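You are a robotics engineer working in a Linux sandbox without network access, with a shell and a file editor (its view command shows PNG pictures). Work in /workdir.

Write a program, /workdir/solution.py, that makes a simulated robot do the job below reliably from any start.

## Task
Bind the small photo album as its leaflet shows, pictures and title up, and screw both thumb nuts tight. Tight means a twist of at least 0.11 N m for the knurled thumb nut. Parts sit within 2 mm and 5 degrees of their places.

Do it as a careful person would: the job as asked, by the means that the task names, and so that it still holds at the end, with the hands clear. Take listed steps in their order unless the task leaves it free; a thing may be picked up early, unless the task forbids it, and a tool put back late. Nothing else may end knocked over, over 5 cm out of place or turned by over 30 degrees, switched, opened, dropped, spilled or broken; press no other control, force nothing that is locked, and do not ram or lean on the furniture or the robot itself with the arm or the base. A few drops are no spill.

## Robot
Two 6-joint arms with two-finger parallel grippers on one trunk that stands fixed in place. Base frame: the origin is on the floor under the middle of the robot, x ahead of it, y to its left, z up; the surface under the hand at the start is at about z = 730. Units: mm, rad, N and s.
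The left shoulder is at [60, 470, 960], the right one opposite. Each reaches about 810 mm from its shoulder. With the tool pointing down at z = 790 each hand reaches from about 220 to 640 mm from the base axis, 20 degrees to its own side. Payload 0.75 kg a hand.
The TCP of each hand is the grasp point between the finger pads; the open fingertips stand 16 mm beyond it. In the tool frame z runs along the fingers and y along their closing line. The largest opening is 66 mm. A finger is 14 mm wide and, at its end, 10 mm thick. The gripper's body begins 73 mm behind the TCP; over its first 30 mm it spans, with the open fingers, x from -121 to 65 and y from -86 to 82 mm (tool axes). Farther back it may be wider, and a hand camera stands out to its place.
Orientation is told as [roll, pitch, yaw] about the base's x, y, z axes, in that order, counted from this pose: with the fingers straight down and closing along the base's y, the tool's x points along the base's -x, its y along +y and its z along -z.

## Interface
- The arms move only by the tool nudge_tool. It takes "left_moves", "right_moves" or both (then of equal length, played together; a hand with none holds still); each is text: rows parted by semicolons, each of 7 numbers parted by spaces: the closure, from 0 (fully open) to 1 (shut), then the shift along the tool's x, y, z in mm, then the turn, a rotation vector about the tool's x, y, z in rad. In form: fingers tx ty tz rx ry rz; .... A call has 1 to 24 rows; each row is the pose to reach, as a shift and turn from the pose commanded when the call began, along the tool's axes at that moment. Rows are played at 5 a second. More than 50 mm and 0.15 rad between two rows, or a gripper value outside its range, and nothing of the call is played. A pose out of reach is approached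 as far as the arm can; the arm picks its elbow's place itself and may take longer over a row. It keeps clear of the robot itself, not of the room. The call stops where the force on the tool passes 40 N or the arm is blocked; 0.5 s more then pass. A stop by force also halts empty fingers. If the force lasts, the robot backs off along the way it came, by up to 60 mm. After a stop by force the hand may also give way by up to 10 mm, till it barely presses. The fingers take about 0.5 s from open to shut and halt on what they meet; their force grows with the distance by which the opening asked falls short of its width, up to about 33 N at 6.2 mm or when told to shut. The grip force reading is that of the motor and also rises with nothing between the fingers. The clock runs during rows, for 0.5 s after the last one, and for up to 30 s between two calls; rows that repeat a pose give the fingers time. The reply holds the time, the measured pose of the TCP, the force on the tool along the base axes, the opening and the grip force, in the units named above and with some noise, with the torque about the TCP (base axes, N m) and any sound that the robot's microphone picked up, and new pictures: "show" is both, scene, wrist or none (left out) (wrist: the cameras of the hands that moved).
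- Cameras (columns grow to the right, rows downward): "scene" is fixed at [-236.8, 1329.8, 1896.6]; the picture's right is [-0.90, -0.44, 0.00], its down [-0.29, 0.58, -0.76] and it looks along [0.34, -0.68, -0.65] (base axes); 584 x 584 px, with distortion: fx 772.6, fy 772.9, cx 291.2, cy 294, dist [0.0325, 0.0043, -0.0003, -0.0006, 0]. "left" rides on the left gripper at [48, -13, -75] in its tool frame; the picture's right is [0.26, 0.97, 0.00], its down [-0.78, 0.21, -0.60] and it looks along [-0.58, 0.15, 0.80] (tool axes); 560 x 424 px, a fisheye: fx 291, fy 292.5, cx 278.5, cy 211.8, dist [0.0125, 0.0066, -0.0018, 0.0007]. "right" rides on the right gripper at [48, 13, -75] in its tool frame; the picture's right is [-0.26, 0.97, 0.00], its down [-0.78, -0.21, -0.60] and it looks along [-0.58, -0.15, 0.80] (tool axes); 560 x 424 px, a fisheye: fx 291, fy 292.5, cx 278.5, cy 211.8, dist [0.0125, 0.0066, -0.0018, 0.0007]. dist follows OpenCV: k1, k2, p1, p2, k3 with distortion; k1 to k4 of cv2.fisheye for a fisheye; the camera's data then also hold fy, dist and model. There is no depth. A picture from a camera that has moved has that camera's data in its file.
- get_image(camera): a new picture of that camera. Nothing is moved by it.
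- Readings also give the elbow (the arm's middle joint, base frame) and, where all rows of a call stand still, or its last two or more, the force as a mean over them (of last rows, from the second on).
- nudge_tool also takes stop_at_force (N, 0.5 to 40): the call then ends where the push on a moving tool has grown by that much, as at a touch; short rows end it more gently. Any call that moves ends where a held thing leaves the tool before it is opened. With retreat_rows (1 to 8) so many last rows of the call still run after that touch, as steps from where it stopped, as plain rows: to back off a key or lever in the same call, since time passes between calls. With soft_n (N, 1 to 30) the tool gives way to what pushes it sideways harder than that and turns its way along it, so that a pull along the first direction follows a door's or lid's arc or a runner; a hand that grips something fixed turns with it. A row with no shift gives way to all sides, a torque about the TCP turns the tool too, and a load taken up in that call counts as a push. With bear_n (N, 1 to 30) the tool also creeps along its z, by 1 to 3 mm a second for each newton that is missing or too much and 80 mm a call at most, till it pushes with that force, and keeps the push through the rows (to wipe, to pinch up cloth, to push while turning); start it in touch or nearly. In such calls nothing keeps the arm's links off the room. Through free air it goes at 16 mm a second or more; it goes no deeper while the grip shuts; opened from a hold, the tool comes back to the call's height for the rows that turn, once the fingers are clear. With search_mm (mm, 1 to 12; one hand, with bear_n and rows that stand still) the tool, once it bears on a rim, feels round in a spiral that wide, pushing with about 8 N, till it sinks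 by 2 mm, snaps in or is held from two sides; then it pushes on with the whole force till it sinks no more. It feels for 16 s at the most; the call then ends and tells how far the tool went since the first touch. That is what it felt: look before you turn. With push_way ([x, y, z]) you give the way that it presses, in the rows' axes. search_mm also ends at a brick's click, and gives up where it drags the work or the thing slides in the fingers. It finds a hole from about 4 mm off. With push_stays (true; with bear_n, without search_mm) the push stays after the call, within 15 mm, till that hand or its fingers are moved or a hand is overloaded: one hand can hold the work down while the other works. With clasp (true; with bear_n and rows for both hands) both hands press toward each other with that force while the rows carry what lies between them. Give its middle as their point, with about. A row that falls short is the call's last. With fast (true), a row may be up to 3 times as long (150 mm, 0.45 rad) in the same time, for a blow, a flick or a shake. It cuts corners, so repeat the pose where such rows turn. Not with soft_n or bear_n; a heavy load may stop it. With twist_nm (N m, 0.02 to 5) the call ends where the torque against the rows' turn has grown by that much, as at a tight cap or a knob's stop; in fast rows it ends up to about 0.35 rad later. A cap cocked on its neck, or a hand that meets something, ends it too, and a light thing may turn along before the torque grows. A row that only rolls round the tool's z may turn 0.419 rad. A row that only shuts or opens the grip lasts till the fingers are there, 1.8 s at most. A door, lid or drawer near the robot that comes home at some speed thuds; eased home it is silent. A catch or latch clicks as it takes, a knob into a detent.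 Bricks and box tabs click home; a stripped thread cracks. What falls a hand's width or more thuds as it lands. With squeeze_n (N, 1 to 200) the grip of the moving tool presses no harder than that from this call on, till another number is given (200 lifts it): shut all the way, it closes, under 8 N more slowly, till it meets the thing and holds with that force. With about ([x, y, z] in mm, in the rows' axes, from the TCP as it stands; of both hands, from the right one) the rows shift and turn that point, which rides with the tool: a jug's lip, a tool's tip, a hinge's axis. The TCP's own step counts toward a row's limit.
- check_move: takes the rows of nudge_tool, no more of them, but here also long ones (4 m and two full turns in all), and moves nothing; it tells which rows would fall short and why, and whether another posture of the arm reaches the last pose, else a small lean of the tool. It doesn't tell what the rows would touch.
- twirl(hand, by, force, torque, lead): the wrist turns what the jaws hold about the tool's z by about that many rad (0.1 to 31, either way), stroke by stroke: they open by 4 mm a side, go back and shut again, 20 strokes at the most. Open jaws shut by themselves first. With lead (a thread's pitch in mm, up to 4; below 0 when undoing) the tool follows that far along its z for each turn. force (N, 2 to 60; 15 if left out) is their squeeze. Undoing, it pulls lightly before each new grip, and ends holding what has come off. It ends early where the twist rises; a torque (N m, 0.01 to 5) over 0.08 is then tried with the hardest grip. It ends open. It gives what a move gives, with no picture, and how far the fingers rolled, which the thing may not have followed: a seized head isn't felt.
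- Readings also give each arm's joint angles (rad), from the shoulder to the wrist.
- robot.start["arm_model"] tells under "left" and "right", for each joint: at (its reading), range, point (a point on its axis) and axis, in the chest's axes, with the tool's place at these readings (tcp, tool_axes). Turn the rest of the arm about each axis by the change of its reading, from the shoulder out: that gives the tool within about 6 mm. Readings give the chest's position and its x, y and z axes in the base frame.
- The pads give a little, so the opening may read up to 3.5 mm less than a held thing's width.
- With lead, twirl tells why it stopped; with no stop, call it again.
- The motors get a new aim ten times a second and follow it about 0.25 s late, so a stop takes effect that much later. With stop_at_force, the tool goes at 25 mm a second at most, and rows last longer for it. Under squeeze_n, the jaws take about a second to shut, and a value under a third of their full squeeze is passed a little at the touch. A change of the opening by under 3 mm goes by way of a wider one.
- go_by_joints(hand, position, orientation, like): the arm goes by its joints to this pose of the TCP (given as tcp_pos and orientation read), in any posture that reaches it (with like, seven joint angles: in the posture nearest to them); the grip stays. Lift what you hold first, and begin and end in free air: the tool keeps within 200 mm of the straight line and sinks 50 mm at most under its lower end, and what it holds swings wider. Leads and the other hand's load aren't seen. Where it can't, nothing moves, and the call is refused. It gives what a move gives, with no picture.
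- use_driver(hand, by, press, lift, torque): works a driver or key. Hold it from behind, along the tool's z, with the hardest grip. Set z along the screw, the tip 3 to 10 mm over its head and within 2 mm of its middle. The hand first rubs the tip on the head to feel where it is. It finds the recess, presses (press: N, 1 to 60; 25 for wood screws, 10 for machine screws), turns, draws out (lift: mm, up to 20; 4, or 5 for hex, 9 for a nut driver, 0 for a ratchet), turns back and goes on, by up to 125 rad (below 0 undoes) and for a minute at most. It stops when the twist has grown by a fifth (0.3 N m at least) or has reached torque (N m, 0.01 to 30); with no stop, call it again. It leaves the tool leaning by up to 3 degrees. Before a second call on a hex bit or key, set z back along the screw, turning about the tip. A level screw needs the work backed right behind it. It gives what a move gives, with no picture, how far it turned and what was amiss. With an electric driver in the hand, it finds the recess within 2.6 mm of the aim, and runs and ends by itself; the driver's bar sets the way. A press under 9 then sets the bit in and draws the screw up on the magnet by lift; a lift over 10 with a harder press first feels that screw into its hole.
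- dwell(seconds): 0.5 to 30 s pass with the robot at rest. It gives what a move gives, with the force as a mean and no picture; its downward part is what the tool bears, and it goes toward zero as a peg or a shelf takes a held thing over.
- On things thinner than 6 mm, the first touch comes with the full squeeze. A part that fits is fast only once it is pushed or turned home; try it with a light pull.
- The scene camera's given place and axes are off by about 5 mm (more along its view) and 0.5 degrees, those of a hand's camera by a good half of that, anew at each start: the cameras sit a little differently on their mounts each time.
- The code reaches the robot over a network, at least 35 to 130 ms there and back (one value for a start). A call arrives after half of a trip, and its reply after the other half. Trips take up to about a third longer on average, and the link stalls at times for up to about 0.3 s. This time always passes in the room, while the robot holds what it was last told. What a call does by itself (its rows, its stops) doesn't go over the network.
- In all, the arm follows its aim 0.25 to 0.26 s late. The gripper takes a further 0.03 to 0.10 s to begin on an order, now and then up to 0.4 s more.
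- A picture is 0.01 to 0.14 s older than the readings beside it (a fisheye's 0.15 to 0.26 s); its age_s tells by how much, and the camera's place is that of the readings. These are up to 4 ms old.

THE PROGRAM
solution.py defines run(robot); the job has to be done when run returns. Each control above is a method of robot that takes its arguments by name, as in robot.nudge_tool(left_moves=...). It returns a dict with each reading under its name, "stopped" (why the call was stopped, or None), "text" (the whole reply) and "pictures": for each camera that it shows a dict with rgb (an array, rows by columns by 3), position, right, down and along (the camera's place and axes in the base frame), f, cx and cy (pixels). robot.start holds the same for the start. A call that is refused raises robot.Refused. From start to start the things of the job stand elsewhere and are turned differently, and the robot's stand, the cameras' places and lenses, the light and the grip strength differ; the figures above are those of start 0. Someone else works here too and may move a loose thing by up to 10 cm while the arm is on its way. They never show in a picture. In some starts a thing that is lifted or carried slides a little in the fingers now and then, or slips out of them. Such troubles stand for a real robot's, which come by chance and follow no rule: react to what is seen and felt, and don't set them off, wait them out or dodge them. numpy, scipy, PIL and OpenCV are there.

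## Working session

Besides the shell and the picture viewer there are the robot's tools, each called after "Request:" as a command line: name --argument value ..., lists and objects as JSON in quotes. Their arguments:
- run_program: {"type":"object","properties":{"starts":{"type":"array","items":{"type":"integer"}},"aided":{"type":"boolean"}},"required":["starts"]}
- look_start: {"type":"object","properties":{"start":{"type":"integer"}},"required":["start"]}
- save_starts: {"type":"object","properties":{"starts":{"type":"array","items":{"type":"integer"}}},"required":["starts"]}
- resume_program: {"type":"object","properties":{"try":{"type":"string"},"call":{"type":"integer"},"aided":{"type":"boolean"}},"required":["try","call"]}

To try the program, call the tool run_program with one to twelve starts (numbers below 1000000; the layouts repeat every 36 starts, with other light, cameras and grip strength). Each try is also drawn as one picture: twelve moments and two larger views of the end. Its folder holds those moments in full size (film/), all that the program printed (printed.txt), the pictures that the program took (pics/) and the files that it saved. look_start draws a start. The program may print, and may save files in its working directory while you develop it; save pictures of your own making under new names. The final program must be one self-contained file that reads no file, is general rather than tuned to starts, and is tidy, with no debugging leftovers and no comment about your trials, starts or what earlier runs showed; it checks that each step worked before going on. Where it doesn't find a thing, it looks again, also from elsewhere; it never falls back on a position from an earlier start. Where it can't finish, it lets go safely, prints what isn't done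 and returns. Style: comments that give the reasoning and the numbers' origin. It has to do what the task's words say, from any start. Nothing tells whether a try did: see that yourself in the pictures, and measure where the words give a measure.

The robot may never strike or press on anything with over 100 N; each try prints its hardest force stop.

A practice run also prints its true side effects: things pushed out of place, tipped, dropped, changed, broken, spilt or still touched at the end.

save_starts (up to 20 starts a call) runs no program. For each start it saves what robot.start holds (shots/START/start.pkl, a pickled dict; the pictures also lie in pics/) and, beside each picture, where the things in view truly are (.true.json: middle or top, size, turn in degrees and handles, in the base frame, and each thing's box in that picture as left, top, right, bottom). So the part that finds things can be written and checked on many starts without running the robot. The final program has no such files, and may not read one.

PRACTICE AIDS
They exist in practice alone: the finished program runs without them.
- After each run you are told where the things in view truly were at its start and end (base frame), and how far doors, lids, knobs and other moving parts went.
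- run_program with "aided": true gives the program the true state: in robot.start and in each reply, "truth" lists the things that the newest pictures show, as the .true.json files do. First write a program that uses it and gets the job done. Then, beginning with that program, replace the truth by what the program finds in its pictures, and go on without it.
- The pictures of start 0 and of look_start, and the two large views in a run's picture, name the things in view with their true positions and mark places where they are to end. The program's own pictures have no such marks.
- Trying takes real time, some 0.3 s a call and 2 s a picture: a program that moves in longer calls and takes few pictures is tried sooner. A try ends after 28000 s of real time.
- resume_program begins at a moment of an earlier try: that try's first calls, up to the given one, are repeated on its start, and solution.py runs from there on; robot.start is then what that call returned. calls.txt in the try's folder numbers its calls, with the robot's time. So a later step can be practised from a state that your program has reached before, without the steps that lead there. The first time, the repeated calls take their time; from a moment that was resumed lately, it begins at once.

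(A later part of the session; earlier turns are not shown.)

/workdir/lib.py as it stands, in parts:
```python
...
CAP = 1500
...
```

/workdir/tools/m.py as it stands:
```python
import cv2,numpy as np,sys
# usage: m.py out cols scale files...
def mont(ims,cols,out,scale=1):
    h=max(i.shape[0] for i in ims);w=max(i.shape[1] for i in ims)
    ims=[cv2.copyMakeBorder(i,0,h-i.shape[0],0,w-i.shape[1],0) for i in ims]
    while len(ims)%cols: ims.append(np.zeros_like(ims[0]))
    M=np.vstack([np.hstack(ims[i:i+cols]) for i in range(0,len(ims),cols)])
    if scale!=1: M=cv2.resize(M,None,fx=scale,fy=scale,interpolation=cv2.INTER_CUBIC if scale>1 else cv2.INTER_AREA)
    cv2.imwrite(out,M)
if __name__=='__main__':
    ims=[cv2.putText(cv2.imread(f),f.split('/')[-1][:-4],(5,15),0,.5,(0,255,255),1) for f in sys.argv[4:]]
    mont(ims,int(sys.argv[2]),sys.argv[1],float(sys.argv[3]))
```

Request:
run_program --starts '[99814,69444,20812,13623,86807]' --aided false

```text
start 99814: the program ran to its end; ended at 1479 s after 792 calls; force stops 0; side effects: none; picture: runs/042_start99814/film.png
truly, at the start (base frame, mm): blue album page middle [340.0, 210.0, 751.0], turned -85.0 degrees; album spacer middle [296.0, 211.0, 747.0], turned 81.0 degrees; orange album page middle [436.0, -264.0, 744.0], turned -177.0 degrees; album spacer middle [352.0, 265.0, 747.0], turned 113.0 degrees; yellow album page middle [535.0, 220.0, 736.0], turned 25.0 degrees; album spacer middle [535.0, 258.0, 731.0], turned -34.0 degrees; green album page middle [497.0, -138.0, 748.0], turned -7.0 degrees; album spacer middle [442.0, 321.0, 731.0], turned -175.0 degrees; album front cover middle [503.0, -47.0, 748.0], turned 3.0 degrees; knurled thumb nut middle [257.0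, -255.0, 737.0], turned 164.0 degrees; knurled thumb nut middle [665.0, -230.0, 737.0], turned -34.0 degrees; spacer rest middle [344.0, 246.0, 738.0], turned -7.0 degrees; album back cover middle [335.0, -50.0, 762.0], turned -90.0 degrees; pink mailer right inner wall middle [369.0, 368.0, 731.0], turned to -0.0 degrees (shut 90.0, open 0.0); page rest middle [503.0, -47.0, 738.0], turned -87.0 degrees; pink mailer right wall top middle [369.0, 398.0, 731.0], turned to -0.0 degrees (shut 90.0, open 0.0)
truly, at the end (base frame, mm): blue album page middle [335.0, -50.0, 750.0], turned -90.0 degrees; album spacer middle [357.0, -50.0, 751.0], turned -90.0 degrees; orange album page middle [334.0, -50.0, 755.0], turned -90.0 degrees; album spacer middle [356.0, -50.0, 756.0], turned -90.0 degrees; yellow album page middle [335.0, -50.0, 760.0], turned -90.0 degrees; album spacer middle [356.0, -50.0, 766.0], turned 90.0 degrees; green album page middle [335.0, -50.0, 765.0], turned -90.0 degrees; album spacer middle [356.0, -50.0, 761.0], turned -90.0 degrees; album front cover middle [335.0, -50.0, 770.0], turned -90.0 degrees; knurled thumb nut middle [356.0, -110.0, 778.0], turned 39.0 degrees; knurled thumb nut middle [356.0, 10.0, 778.0], turned -123.0 degrees; pink mailer middle [369.0, 545.0, 731.0], turned -90.0 degrees; pink mailer front wall middle [293.0, 545.0, 731.0], turned to 0.0 degrees (shut 90.0, open 0.0); pink mailer right front ear middle [294.0, 439.0, 731.0], turned to -0.0 degrees (shut 90.0, open 0.0); pink mailer right outer wall middle [369.0, 429.0, 731.0], turned to -0.0 degrees (shut 90.0, open 0.0); pink mailer right wall top middle [369.0, 398.0, 731.0], turned to -0.0 degrees (shut 90.0, open 0.0)
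truly, parts that move: pink mailer right inner wall turns from 90 (shut) to 0 (open) degrees: -0 at the start, -0 to -0 on the way, -0 at the end; pink mailer right wall top turns from 90 (shut) to 0 (open) degrees: -0 at the start, -0 to -0 on the way, -0 at the end; pink mailer right front ear turns from 90 (shut) to 0 (open) degrees: -0 at the start, -0 to -0 on the way, -0 at the end; pink mailer right outer wall turns from 90 (shut) to 0 (open) degrees: -0 at the start, -0 to -0 on the way, -0 at the end; pink mailer right back ear turns from 90 (shut) to 0 (open) degrees: 0 at the start, 0 to 0 on the way, 0 at the end; pink mailer right lid wing turns from 90 (shut) to 0 (open) degrees: 0 at the start, 0 to 0 on the way, 0 at the end; pink mailer back wall turns from 90 (shut) to 0 (open) degrees: -0 at the start, -0 to -0 on the way, -0 at the end; pink mailer front wall turns from 90 (shut) to 0 (open) degrees: 0 at the start, 0 to 0 on the way, 0 at the end
The album is bound.

start 69444: the program ran to its end; ended at 1302 s after 718 calls; force stops 0; side effects: none; picture: runs/042_start69444/film.png
truly, at the start (base frame, mm): blue album page middle [280.0, 319.0, 750.0], turned 104.0 degrees; album spacer middle [252.0, 415.0, 747.0], turned 120.0 degrees; orange album page middle [477.0, -94.0, 748.0], turned -1.0 degrees; album spacer middle [310.0, 339.0, 748.0], turned 78.0 degrees; yellow album page middle [497.0, 200.0, 748.0], turned -179.0 degrees; album spacer middle [386.0, 404.0, 747.0], turned -26.0 degrees; green album page middle [479.0, -5.0, 748.0], turned -1.0 degrees; album spacer middle [381.0, 458.0, 731.0], turned 164.0 degrees; album front cover middle [482.0, 84.0, 748.0], turned -1.0 degrees; knurled thumb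 nut middle [355.0, 31.0, 737.0], turned 93.0 degrees; knurled thumb nut middle [361.0, -63.0, 737.0], turned -36.0 degrees; spacer rest middle [322.0, 365.0, 738.0], turned 2.0 degrees; album back cover middle [285.0, 100.0, 762.0], turned -90.0 degrees; page rest middle [482.0, 84.0, 738.0], turned -91.0 degrees; pink mailer right inner wall middle [319.0, 518.0, 731.0], turned to -0.0 degrees (shut 90.0, open 0.0); album leaflet middle [734.0, 147.0, 863.0], turned -90.0 degrees
truly, at the end (base frame, mm): blue album page middle [285.0, 100.0, 750.0], turned -90.0 degrees; album spacer middle [307.0, 100.0, 751.0], turned 90.0 degrees; orange album page middle [285.0, 100.0, 755.0], turned -90.0 degrees; album spacer middle [307.0, 100.0, 766.0], turned 90.0 degrees; yellow album page middle [285.0, 100.0, 760.0], turned -91.0 degrees; album spacer middle [306.0, 100.0, 756.0], turned -90.0 degrees; green album page middle [285.0, 100.0, 765.0], turned -90.0 degrees; album spacer middle [306.0, 99.0, 761.0], turned 90.0 degrees; album front cover middle [285.0, 100.0, 770.0], turned -90.0 degrees; knurled thumb nut middle [306.0, 40.0, 778.0], turned -22.0 degrees; knurled thumb nut middle [307.0, 160.0, 778.0], turned 177.0 degrees; pink mailer right inner wall middle [319.0, 518.0, 731.0], turned to -0.0 degrees (shut 90.0, open 0.0); pink mailer right wall top middle [319.0, 548.0, 731.0], turned to -0.0 degrees (shut 90.0, open 0.0); pink mailer right outer wall middle [319.0, 579.0, 731.0], turned to -0.0 degrees (shut 90.0, open 0.0); pink mailer right back ear middle [394.0, 589.0, 731.0], turned to 0.0 degrees (shut 90.0, open 0.0); spacer rest middle [318.0, 362.0, 738.0], turned 2.0 degrees
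truly, parts that move: pink mailer right inner wall turns from 90 (shut) to 0 (open) degrees: -0 at the start, -0 to -0 on the way, -0 at the end; pink mailer right wall top turns from 90 (shut) to 0 (open) degrees: -0 at the start, -0 to -0 on the way, -0 at the end; pink mailer right outer wall turns from 90 (shut) to 0 (open) degrees: -0 at the start, -0 to -0 on the way, -0 at the end; pink mailer right back ear turns from 90 (shut) to 0 (open) degrees: 0 at the start, 0 to 0 on the way, 0 at the end; pink mailer right lid wing turns from 90 (shut) to 0 (open) degrees: 0 at the start, 0 to 0 on the way, 0 at the end; pink mailer right front ear turns from 90 (shut) to 0 (open) degrees: -0 at the start, -0 to -0 on the way, -0 at the end
The album is bound.

start 20812: the program ran to its end; ended at 1106 s after 571 calls; force stops 0; side effects: al spacer1 on the floor; picture: runs/042_start20812/film.png
truly, at the start (base frame, mm): blue album page middle [307.0, 263.0, 751.0], turned -73.0 degrees; album spacer middle [296.0, 309.0, 748.0], turned 85.0 degrees; orange album page middle [520.0, -168.0, 748.0], turned 0.0 degrees; album spacer middle [257.0, 313.0, 731.0], turned -103.0 degrees; yellow album page middle [466.0, 155.0, 749.0], turned -31.0 degrees; album spacer middle [448.0, 346.0, 731.0], turned -89.0 degrees; green album page middle [463.0, -89.0, 748.0], turned 5.0 degrees; album spacer middle [415.0, 255.0, 747.0], turned -90.0 degrees; album front cover middle [520.0, 10.0, 748.0], turned 0.0 degrees; knurled thumb nut middle [284.0, -124.0, 737.0], turned -121.0 degrees; knurled thumb nut middle [389.0, -189.0, 737.0], turned 143.0 degrees; album back cover middle [335.0, 0.0, 762.0], turned -90.0 degrees; spacer rest middle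 [348.0, 255.0, 738.0], turned 0.0 degrees; page rest middle [520.0, 10.0, 738.0], turned -90.0 degrees; pink mailer right inner wall middle [370.0, 418.0, 731.0], turned to -0.0 degrees (shut 90.0, open 0.0); pink mailer right wall top middle [370.0, 448.0, 731.0], turned to -0.0 degrees (shut 90.0, open 0.0)
truly, at the end (base frame, mm): blue album page middle [334.0, -1.0, 750.0], turned -90.0 degrees; album spacer middle [356.0, 0.0, 757.0], turned -90.0 degrees; orange album page middle [334.0, 0.0, 755.0], turned -90.0 degrees; yellow album page middle [334.0, 0.0, 760.0], turned -90.0 degrees; album spacer middle [356.0, 0.0, 752.0], turned 90.0 degrees; green album page middle [334.0, 0.0, 765.0], turned -90.0 degrees; album spacer middle [356.0, -1.0, 761.0], turned 90.0 degrees; album front cover middle [520.0, 10.0, 748.0], turned 0.0 degrees; knurled thumb nut middle [284.0, -124.0, 737.0], turned -121.0 degrees; knurled thumb nut middle [389.0, -189.0, 737.0], turned 143.0 degrees; pink mailer right outer wall middle [370.0, 479.0, 731.0], turned to -0.0 degrees (shut 90.0, open 0.0); pink mailer right front ear middle [294.0, 489.0, 731.0], turned to -0.0 degrees (shut 90.0, open 0.0); pink mailer right wall top middle [370.0, 448.0, 731.0], turned to -0.0 degrees (shut 90.0, open 0.0); pink mailer right inner wall middle [370.0, 418.0, 731.0], turned to -0.0 degrees (shut 90.0, open 0.0); pink mailer middle [370.0, 595.0, 731.0], turned -90.0 degrees; pink mailer front wall middle [293.0, 595.0, 731.0], turned to 0.0 degrees (shut 90.0, open 0.0)
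truly, parts that move: pink mailer right inner wall turns from 90 (shut) to 0 (open) degrees: -0 at the start, -0 to -0 on the way, -0 at the end; pink mailer right wall top turns from 90 (shut) to 0 (open) degrees: -0 at the start, -0 to -0 on the way, -0 at the end; pink mailer right front ear turns from 90 (shut) to 0 (open) degrees: -0 at the start, -0 to -0 on the way, -0 at the end; pink mailer right outer wall turns from 90 (shut) to 0 (open) degrees: -0 at the start, -0 to -0 on the way, -0 at the end; pink mailer right back ear turns from 90 (shut) to 0 (open) degrees: 0 at the start, 0 to 0 on the way, 0 at the end; pink mailer right lid wing turns from 90 (shut) to 0 (open) degrees: 0 at the start, 0 to 0 on the way, 0 at the end; pink mailer front wall turns from 90 (shut) to 0 (open) degrees: 0 at the start, 0 to 0 on the way, 0 at the end; pink mailer back wall turns from 90 (shut) to 0 (open) degrees: -0 at the start, -0 to -0 on the way, -0 at the end
The last setback was that the arm was stopped in row 9 (left hand): the held thing left the tool; the commanded pose is now the measured one.
Not done: the spacer isn't on the posts; the front cover isn't on the posts; a thumb nut isn't tight; a thumb nut isn't tight.

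start 13623: the program ran to its end; ended at 1458 s after 786 calls; force stops 0; side effects: none; picture: runs/042_start13623/film.png
truly, at the start (base frame, mm): blue album page middle [304.0, 341.0, 751.0], turned 73.0 degrees; album spacer middle [384.0, 374.0, 747.0], turned 107.0 degrees; orange album page middle [567.0, -123.0, 748.0], turned 7.0 degrees; album spacer middle [319.0, 345.0, 747.0], turned -81.0 degrees; yellow album page middle [489.0, 338.0, 744.0], turned 28.0 degrees; album spacer middle [261.0, 363.0, 747.0], turned -65.0 degrees; green album page middle [557.0, -35.0, 748.0], turned 7.0 degrees; album spacer middle [531.0, 343.0, 731.0], turned -178.0 degrees; album front cover middle [546.0, 53.0, 748.0], turned 7.0 degrees; knurled thumb nut middle [275.0, 200.0, 737.0], turned 88.0 degrees; knurled thumb nut middle [277.0, 9.0, 737.0], turned -129.0 degrees; spacer rest middle [340.0, 349.0, 738.0], turned 9.0 degrees; album back cover middle [335.0, 50.0, 762.0], turned -90.0 degrees; pink mailer right inner wall middle [370.0, 468.0, 731.0], turned to -0.0 degrees (shut 90.0, open 0.0); page rest middle [546.0, 53.0, 738.0], turned -83.0 degrees; pink mailer right wall top middle [370.0, 498.0, 731.0], turned to -0.0 degrees (shut 90.0, open 0.0)
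truly, at the end (base frame, mm): blue album page middle [335.0, 49.0, 750.0], turned -90.0 degrees; album spacer middle [357.0, 49.0, 761.0], turned 90.0 degrees; orange album page middle [335.0, 50.0, 755.0], turned -90.0 degrees; album spacer middle [357.0, 50.0, 756.0], turned -90.0 degrees; yellow album page middle [336.0, 49.0, 760.0], turned -90.0 degrees; album spacer middle [356.0, 49.0, 751.0], turned -90.0 degrees; green album page middle [336.0, 50.0, 765.0], turned -90.0 degrees; album spacer middle [357.0, 49.0, 766.0], turned 90.0 degrees; album front cover middle [335.0, 49.0, 770.0], turned -90.0 degrees; knurled thumb nut middle [357.0, 109.0, 778.0], turned -44.0 degrees; knurled thumb nut middle [356.0, -11.0, 778.0], turned -126.0 degrees; pink mailer right wall top middle [370.0, 498.0, 731.0], turned to -0.0 degrees (shut 90.0, open 0.0); pink mailer right outer wall middle [370.0, 529.0, 731.0], turned to -0.0 degrees (shut 90.0, open 0.0); pink mailer right inner wall middle [370.0, 468.0, 731.0], turned to -0.0 degrees (shut 90.0, open 0.0); pink mailer right front ear middle [294.0, 539.0, 731.0], turned to -0.0 degrees (shut 90.0, open 0.0); pink mailer right back ear middle [445.0, 539.0, 731.0], turned to 0.0 degrees (shut 90.0, open 0.0)
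truly, parts that move: pink mailer right inner wall turns from 90 (shut) to 0 (open) degrees: -0 at the start, -0 to -0 on the way, -0 at the end; pink mailer right wall top turns from 90 (shut) to 0 (open) degrees: -0 at the start, -0 to -0 on the way, -0 at the end; pink mailer right front ear turns from 90 (shut) to 0 (open) degrees: -0 at the start, -0 to -0 on the way, -0 at the end; pink mailer right outer wall turns from 90 (shut) to 0 (open) degrees: -0 at the start, -0 to -0 on the way, -0 at the end; pink mailer right back ear turns from 90 (shut) to 0 (open) degrees: 0 at the start, 0 to 0 on the way, 0 at the end; pink mailer right lid wing turns from 90 (shut) to 0 (open) degrees: 0 at the start, 0 to 0 on the way, 0 at the end
The album is bound.

start 86807: the program ran to its end; ended at 1562 s after 783 calls; force stops 0; side effects: none; picture: runs/042_start86807/film.png
truly, at the start (base frame, mm): blue album page middle [283.0, 344.0, 751.0], turned -1.0 degrees; album spacer middle [463.0, 398.0, 731.0], turned -138.0 degrees; orange album page middle [377.0, -125.0, 744.0], turned -153.0 degrees; album spacer middle [271.0, 328.0, 747.0], turned -97.0 degrees; yellow album page middle [485.0, 356.0, 743.0], turned 76.0 degrees; album spacer middle [315.0, 323.0, 747.0], turned -97.0 degrees; green album page middle [525.0, 91.0, 744.0], turned 87.0 degrees; album spacer middle [359.0, 317.0, 747.0], turned -97.0 degrees; album front cover middle [410.0, 123.0, 748.0], turned -63.0 degrees; knurled thumb nut middle [229.0, 176.0, 737.0], turned 159.0 degrees; album back cover middle [285.0, 100.0, 762.0], turned -90.0 degrees; page rest middle [450.0, 82.0, 738.0], turned -87.0 degrees; spacer rest middle [293.0, 325.0, 738.0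], turned -7.0 degrees; pink mailer right inner wall middle [319.0, 518.0, 731.0], turned to -0.0 degrees (shut 90.0, open 0.0); pink mailer right wall top middle [319.0, 548.0, 731.0], turned to -0.0 degrees (shut 90.0, open 0.0); pink mailer right back ear middle [394.0, 589.0, 731.0], turned to 0.0 degrees (shut 90.0, open 0.0)
truly, at the end (base frame, mm): blue album page middle [284.0, 100.0, 750.0], turned -90.0 degrees; album spacer middle [305.0, 100.0, 761.0], turned 90.0 degrees; orange album page middle [284.0, 100.0, 755.0], turned -90.0 degrees; album spacer middle [272.0, 328.0, 747.0], turned -96.0 degrees; yellow album page middle [284.0, 99.0, 760.0], turned -90.0 degrees; album spacer middle [306.0, 100.0, 756.0], turned -90.0 degrees; green album page middle [517.0, 85.0, 732.0], turned 92.0 degrees; album spacer middle [306.0, 100.0, 751.0], turned -90.0 degrees; album front cover middle [419.0, 120.0, 746.0], turned -68.0 degrees; knurled thumb nut middle [229.0, 176.0, 737.0], turned 159.0 degrees; knurled thumb nut middle [556.0, 9.0, 737.0], turned 62.0 degrees; pink mailer right inner wall middle [319.0, 518.0, 731.0], turned to -0.0 degrees (shut 90.0, open 0.0); pink mailer right wall top middle [319.0, 548.0, 731.0], turned to -0.0 degrees (shut 90.0, open 0.0); pink mailer right outer wall middle [319.0, 579.0, 731.0], turned to -0.0 degrees (shut 90.0, open 0.0); pink mailer right back ear middle [394.0, 589.0, 731.0], turned to 0.0 degrees (shut 90.0, open 0.0); pink mailer right front ear middle [244.0, 589.0, 731.0], turned to -0.0 degrees (shut 90.0, open 0.0)
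truly, parts that move: pink mailer right inner wall turns from 90 (shut) to 0 (open) degrees: -0 at the start, -0 to -0 on the way, -0 at the end; pink mailer right wall top turns from 90 (shut) to 0 (open) degrees: -0 at the start, -0 to -0 on the way, -0 at the end; pink mailer right back ear turns from 90 (shut) to 0 (open) degrees: 0 at the start, 0 to 0 on the way, 0 at the end; pink mailer right outer wall turns from 90 (shut) to 0 (open) degrees: -0 at the start, -0 to -0 on the way, -0 at the end; pink mailer right front ear turns from 90 (shut) to 0 (open) degrees: -0 at the start, -0 to -0 on the way, -0 at the end; pink mailer right lid wing turns from 90 (shut) to 0 (open) degrees: 0 at the start, 0 to 0 on the way, 0 at the end
The last setback was that the fingers missed the green page.
Not done: the green page isn't on the posts; the spacer isn't on the posts; the front cover isn't on the posts; a thumb nut isn't tight; a thumb nut isn't tight.
```

```bash
cd /workdir && cp solution_final_b.py solution.py && P=runs/042_start86807/pics; ls $P | grep png | sort -n | tr '\n' ' ' | sed 's/.png//g' | cut -c1-2200; echo; F=$(ls $P | grep png | sort -n | awk -F_ '$1>=330' | head -24 | sed "s#^#$P/#"); python tools/m.py /tmp/a.png 6 0.55 $F; P=runs/042_start20812/pics; ls $P | grep png | sort -n | tr '\n' ' ' | sed 's/.png//g'; tail -n +330 runs/042_start20812/calls.txt | grep -v "nudge_tool$" | head -20; grep -v "nudge_tool$" runs/042_start86807/calls.txt | head -20
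```

```text
000_left 000_right 000_scene 008_left 011_left 013_left 016_left 019_left 022_left 026_left 028_left 031_left 036_left 040_left 046_left 049_left 055_right 057_right 060_right 063_right 065_right 067_right 072_right 075_right 081_right 084_right 093_left 095_left 108_left 115_left 118_left 122_left 128_left 130_left 136_left 138_left 147_left 152_left 155_left 164_left 170_left 172_left 179_right 181_right 193_right 198_right 201_right 204_right 210_right 213_right 220_left 223_left 231_left 236_left 239_left 246_left 253_left 255_left 260_left 262_left 271_left 276_left 280_left 286_left 290_left 293_left 300_left 302_left 308_left 310_left 319_left 326_left 329_left 336_left 342_left 344_left 349_left 351_left 368_left 370_left 372_left 376_left 378_left 396_left 398_left 400_left 405_left 407_left 419_left 421_left 423_left 428_left 430_left 445_left 447_left 450_left 454_left 456_left 468_left 471_left 473_left 477_left 479_left 495_left 497_left 499_left 503_left 505_left 511_left 514_left 520_left 522_left 540_left 542_left 544_left 548_left 550_left 562_left 565_left 567_left 571_left 573_left 585_left 587_left 589_left 594_left 596_left 611_left 613_left 615_left 619_left 621_left 639_left 641_left 643_left 647_left 649_left 656_left 658_left 671_left 673_left 675_left 679_left 681_left 696_left 698_left 700_left 704_left 706_left 712_left 714_left 727_left 729_left 731_left 735_left 737_left 753_left 756_left 758_left 761_left 763_left 776_left 778_left 780_left 784_left 786_left 801_left 803_left 805_left 809_left 811_left 825_left 827_left 830_left 834_left 836_left 

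000_left 000_right 000_scene 007_left 010_left 012_left 015_left 017_left 020_left 024_left 028_left 033_left 036_left 043_right 045_right 048_right 051_right 053_right 056_right 060_right 064_right 069_right 072_right 080_left 082_left 094_left 098_left 102_left 106_left 113_left 115_left 121_left 123_left 132_left 138_left 142_left 148_left 155_left 157_left 164_right 166_right 175_right 180_right 183_right 189_right 196_right 198_right 207_left 209_left 217_left 219_left 230_left 234_left 246_left 248_left 261_left 267_left 270_left 272_left 278_left 280_left 285_left 287_left 295_left 302_left 304_left 306_left 310_left 312_left 321_left 325_left 328_left 330_left 337_left 339_left 344_left 346_left 355_left 360_left 363_left 367_left 374_left 376_left 382_right 384_right 395_right 399_right 402_right 406_right 412_right 414_right 422_left 424_left 433_left 443_left 445_left 447_left 450_left 452_left 454_left 457_left 459_left 461_left 463_left 465_left 468_left 473_right 475_right 477_right 479_right 481_right 483_right 485_right 487_right 490_right 494_right 496_right 498_right 500_right 502_right 504_right 507_right 509_right 512_right 517_left 519_left 521_left 523_left 525_left 527_left 530_left 532_left 535_left 539_left 541_left 543_left 545_left 547_left 549_left 551_left 553_left 556_left 561_right 563_right 565_right 567_right 569_right 571_right 573_right 575_right 578_right 581_right 584_right 586_right 588_right 590_right 592_right 595_right 597_right 600_right 604_left 606_left 608_left 611_left 613_left 615_left 618_left 620_left 623_left 391 709.9 s go_by_joints
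569 1100.0 s go_by_joints
1 0.8 s go_by_joints
2 1.7 s go_by_joints
316 608.2 s go_by_joints
344 665.8 s go_by_joints
366 706.4 s go_by_joints
390 750.1 s go_by_joints
413 800.4 s go_by_joints
437 843.9 s go_by_joints
480 939.6 s go_by_joints
503 990.8 s go_by_joints
525 1033.7 s go_by_joints
549 1076.5 s go_by_joints
576 1130.9 s go_by_joints
608 1201.5 s go_by_joints
632 1247.0 s go_by_joints
662 1309.0 s go_by_joints
687 1355.2 s go_by_joints
709 1403.8 s go_by_joints
733 1456.8 s go_by_joints
758 1510.5 s go_by_joints
```

View /tmp/a.png

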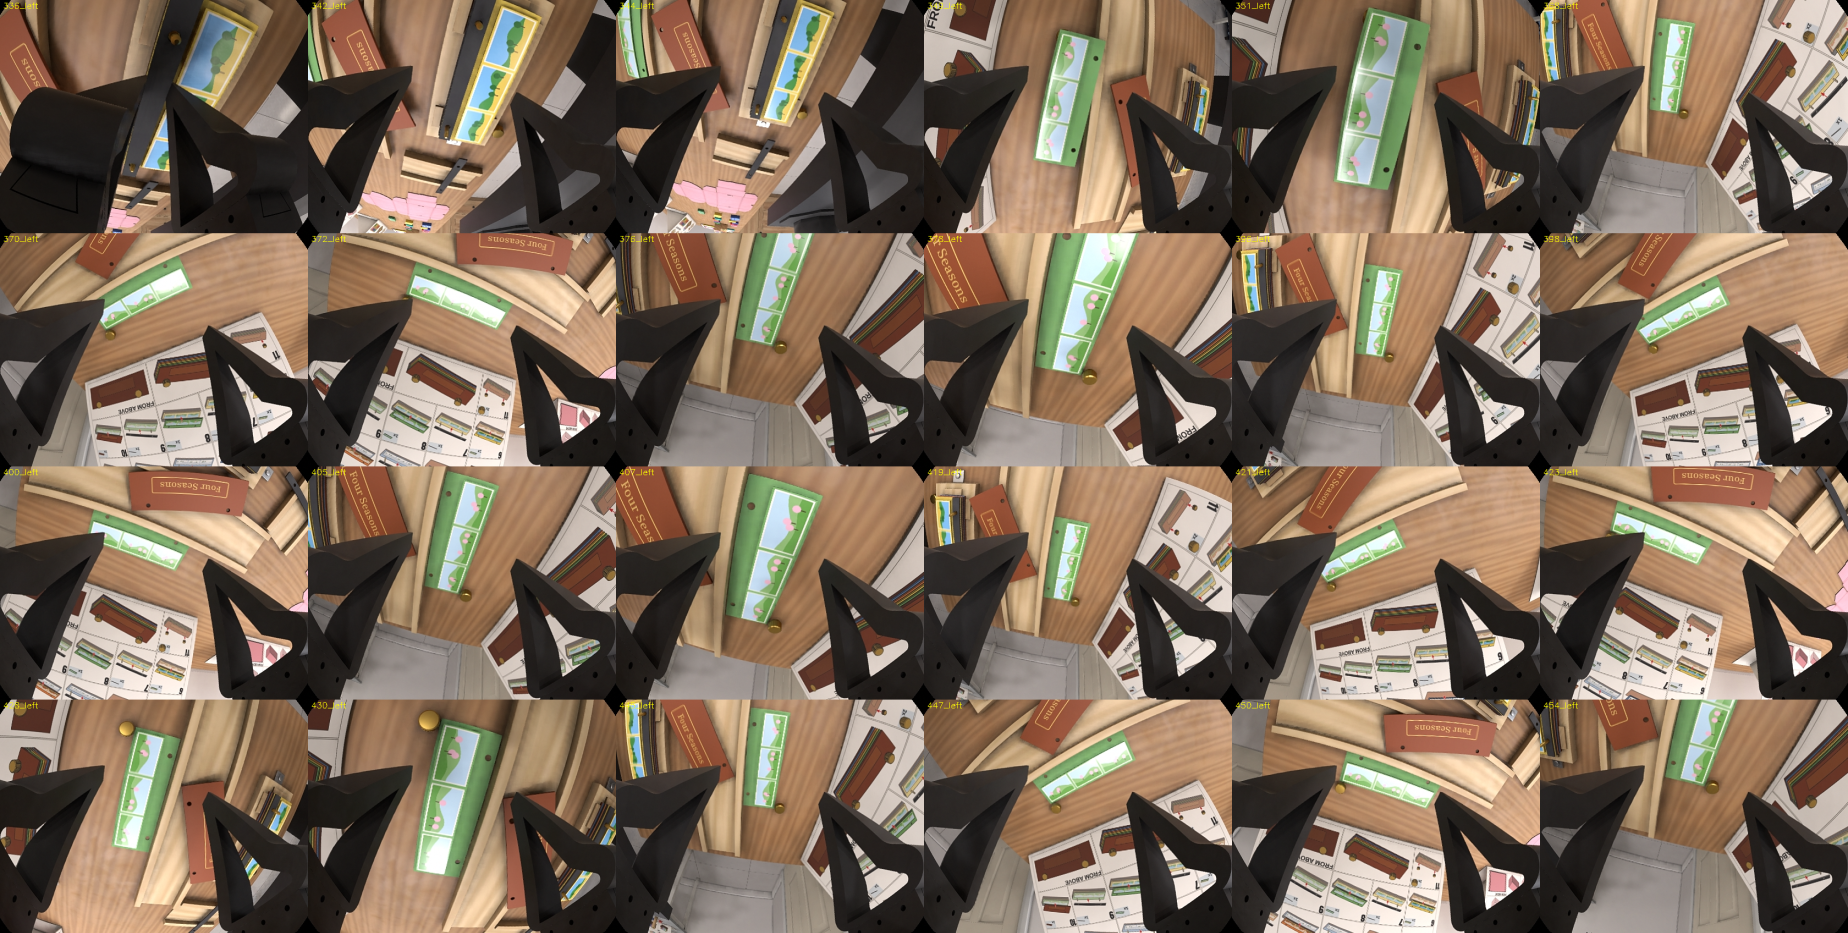

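View /workdir/runs/042_start20812/film.png

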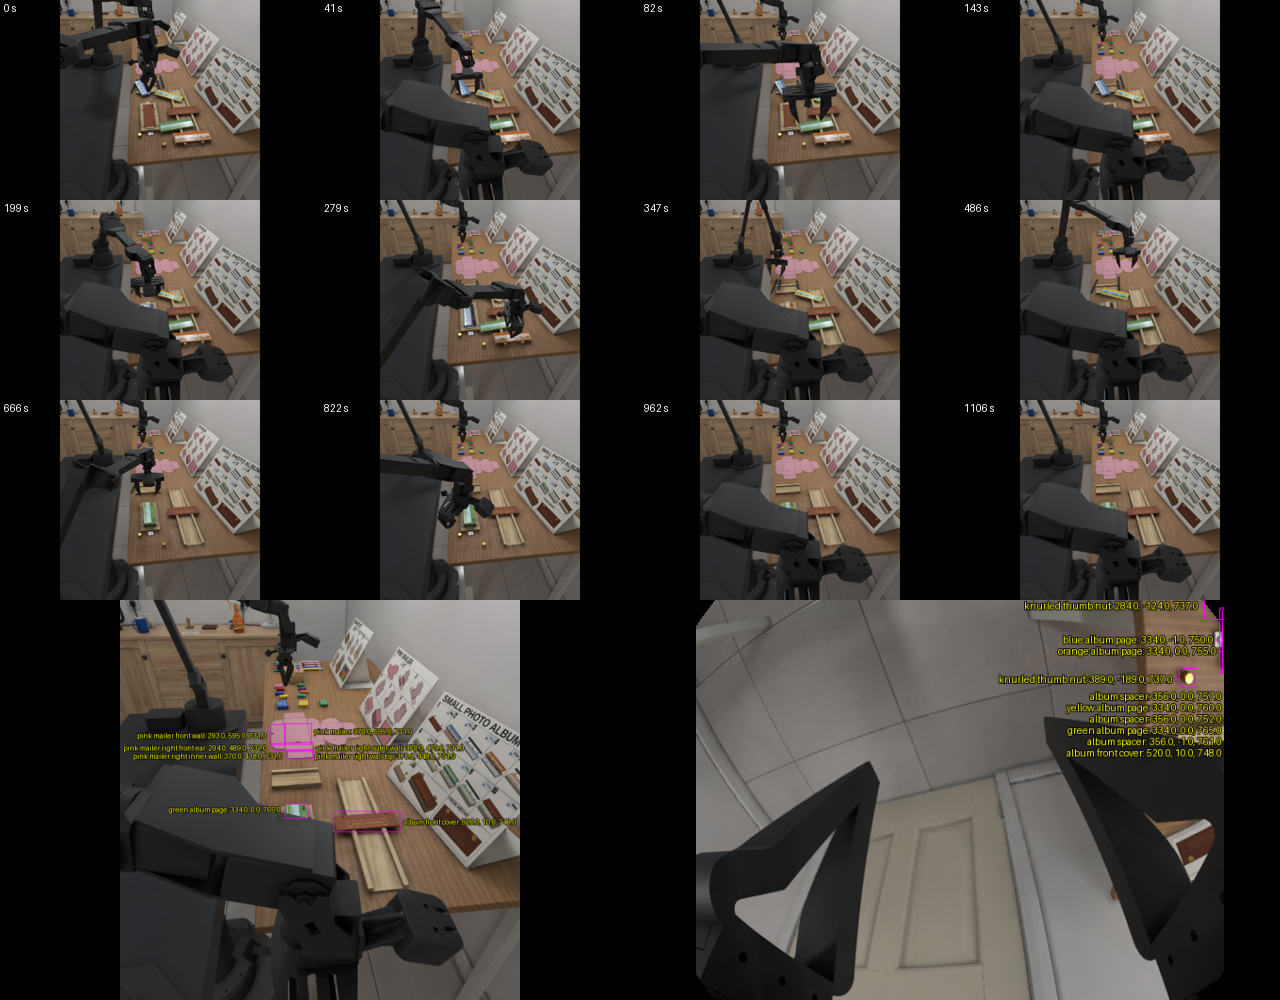

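```bash
cd /workdir && F=""; for n in 422 424 433 443; do F="$F runs/042_start20812/pics/${n}_left.png"; done; for d in runs/042_start99814 runs/042_start69444 runs/042_start13623 runs/040_start23643 runs/040_start14013 runs/040_start91951 runs/040_start95847 runs/040_start95413; do F="$F $d/pics/$(ls $d/pics | grep png | sort -n | tail -1)"; done; python tools/m.py /tmp/a.png 4 0.7 $F; cmp solution.py solution_final_b.py && echo same; diff runs/042_start99814/solution.py solution.py; grep -c "Timed\|dbg\|CAP" solution.py; python tools/unused.py; mkdir -p /tmp/solo && cp solution.py /tmp/solo/ && cd /tmp/solo && python -c "import solution; print('imports alone', callable(solution.run))"
```

```text
same
2889,2899d2888
< class Timed:
<     def __init__(self, robot):
<         import time
<         self.robot, self.clock, self.end = robot, time.time, time.time() + 1900
< 
<     def __getattr__(self, name):
<         if name in ("nudge_tool", "go_by_joints") and self.clock() > self.end:
<             raise Setback("the time for this test is up")
<         return getattr(self.robot, name)
< 
< 
2901c2890
<     job = Job(Timed(robot))
---
>     job = Job(robot)
0
never used: ['_', 'run']
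attrs never read: []
undefined: []
stations {'scene'}
imports alone True
```

View /tmp/a.png

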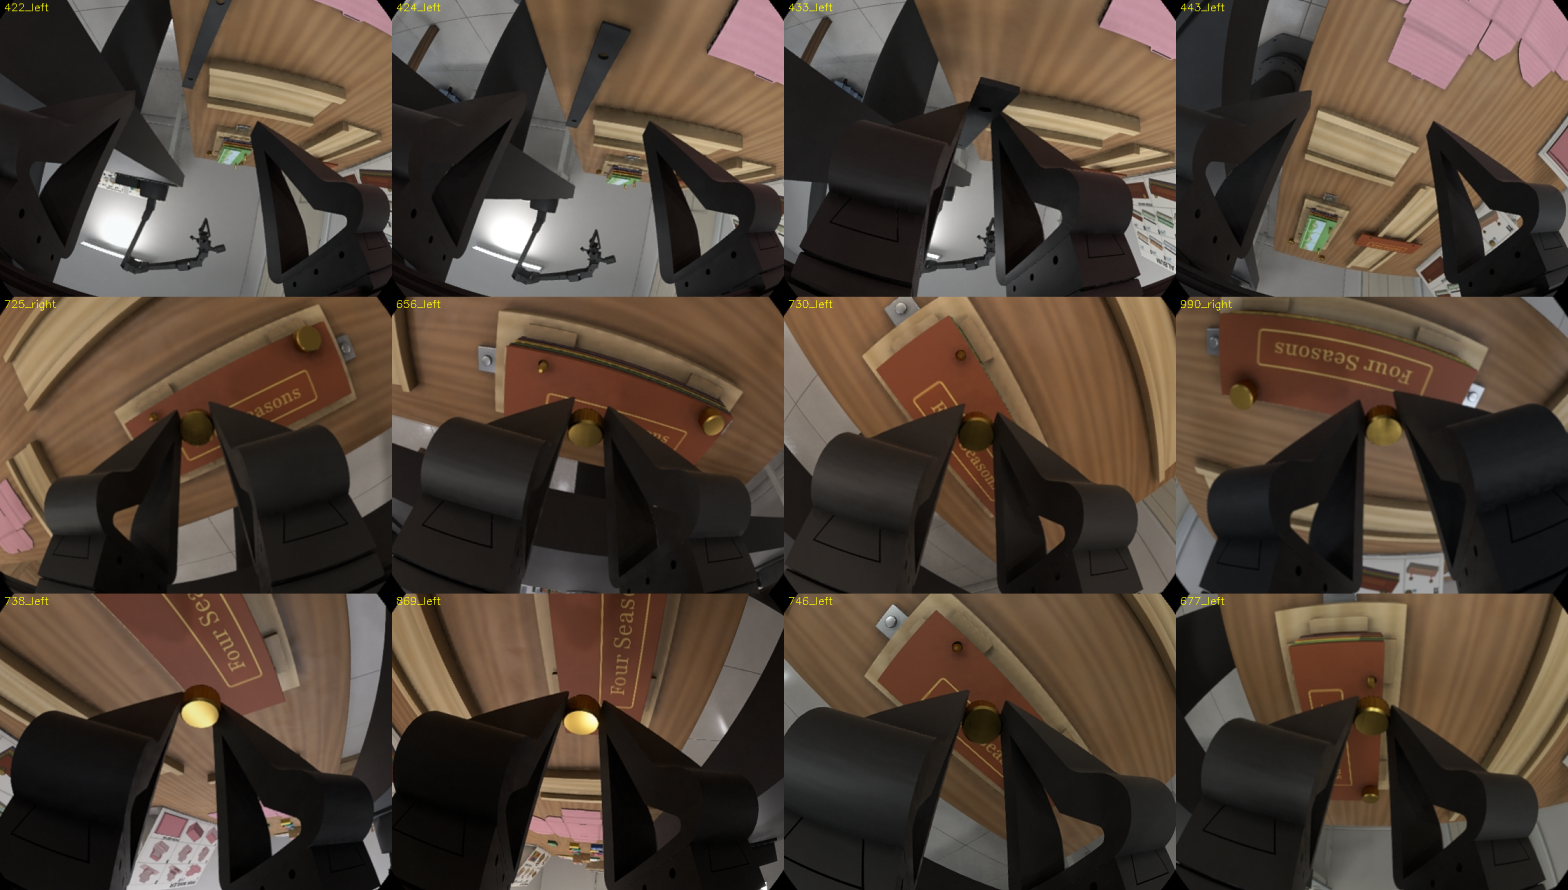

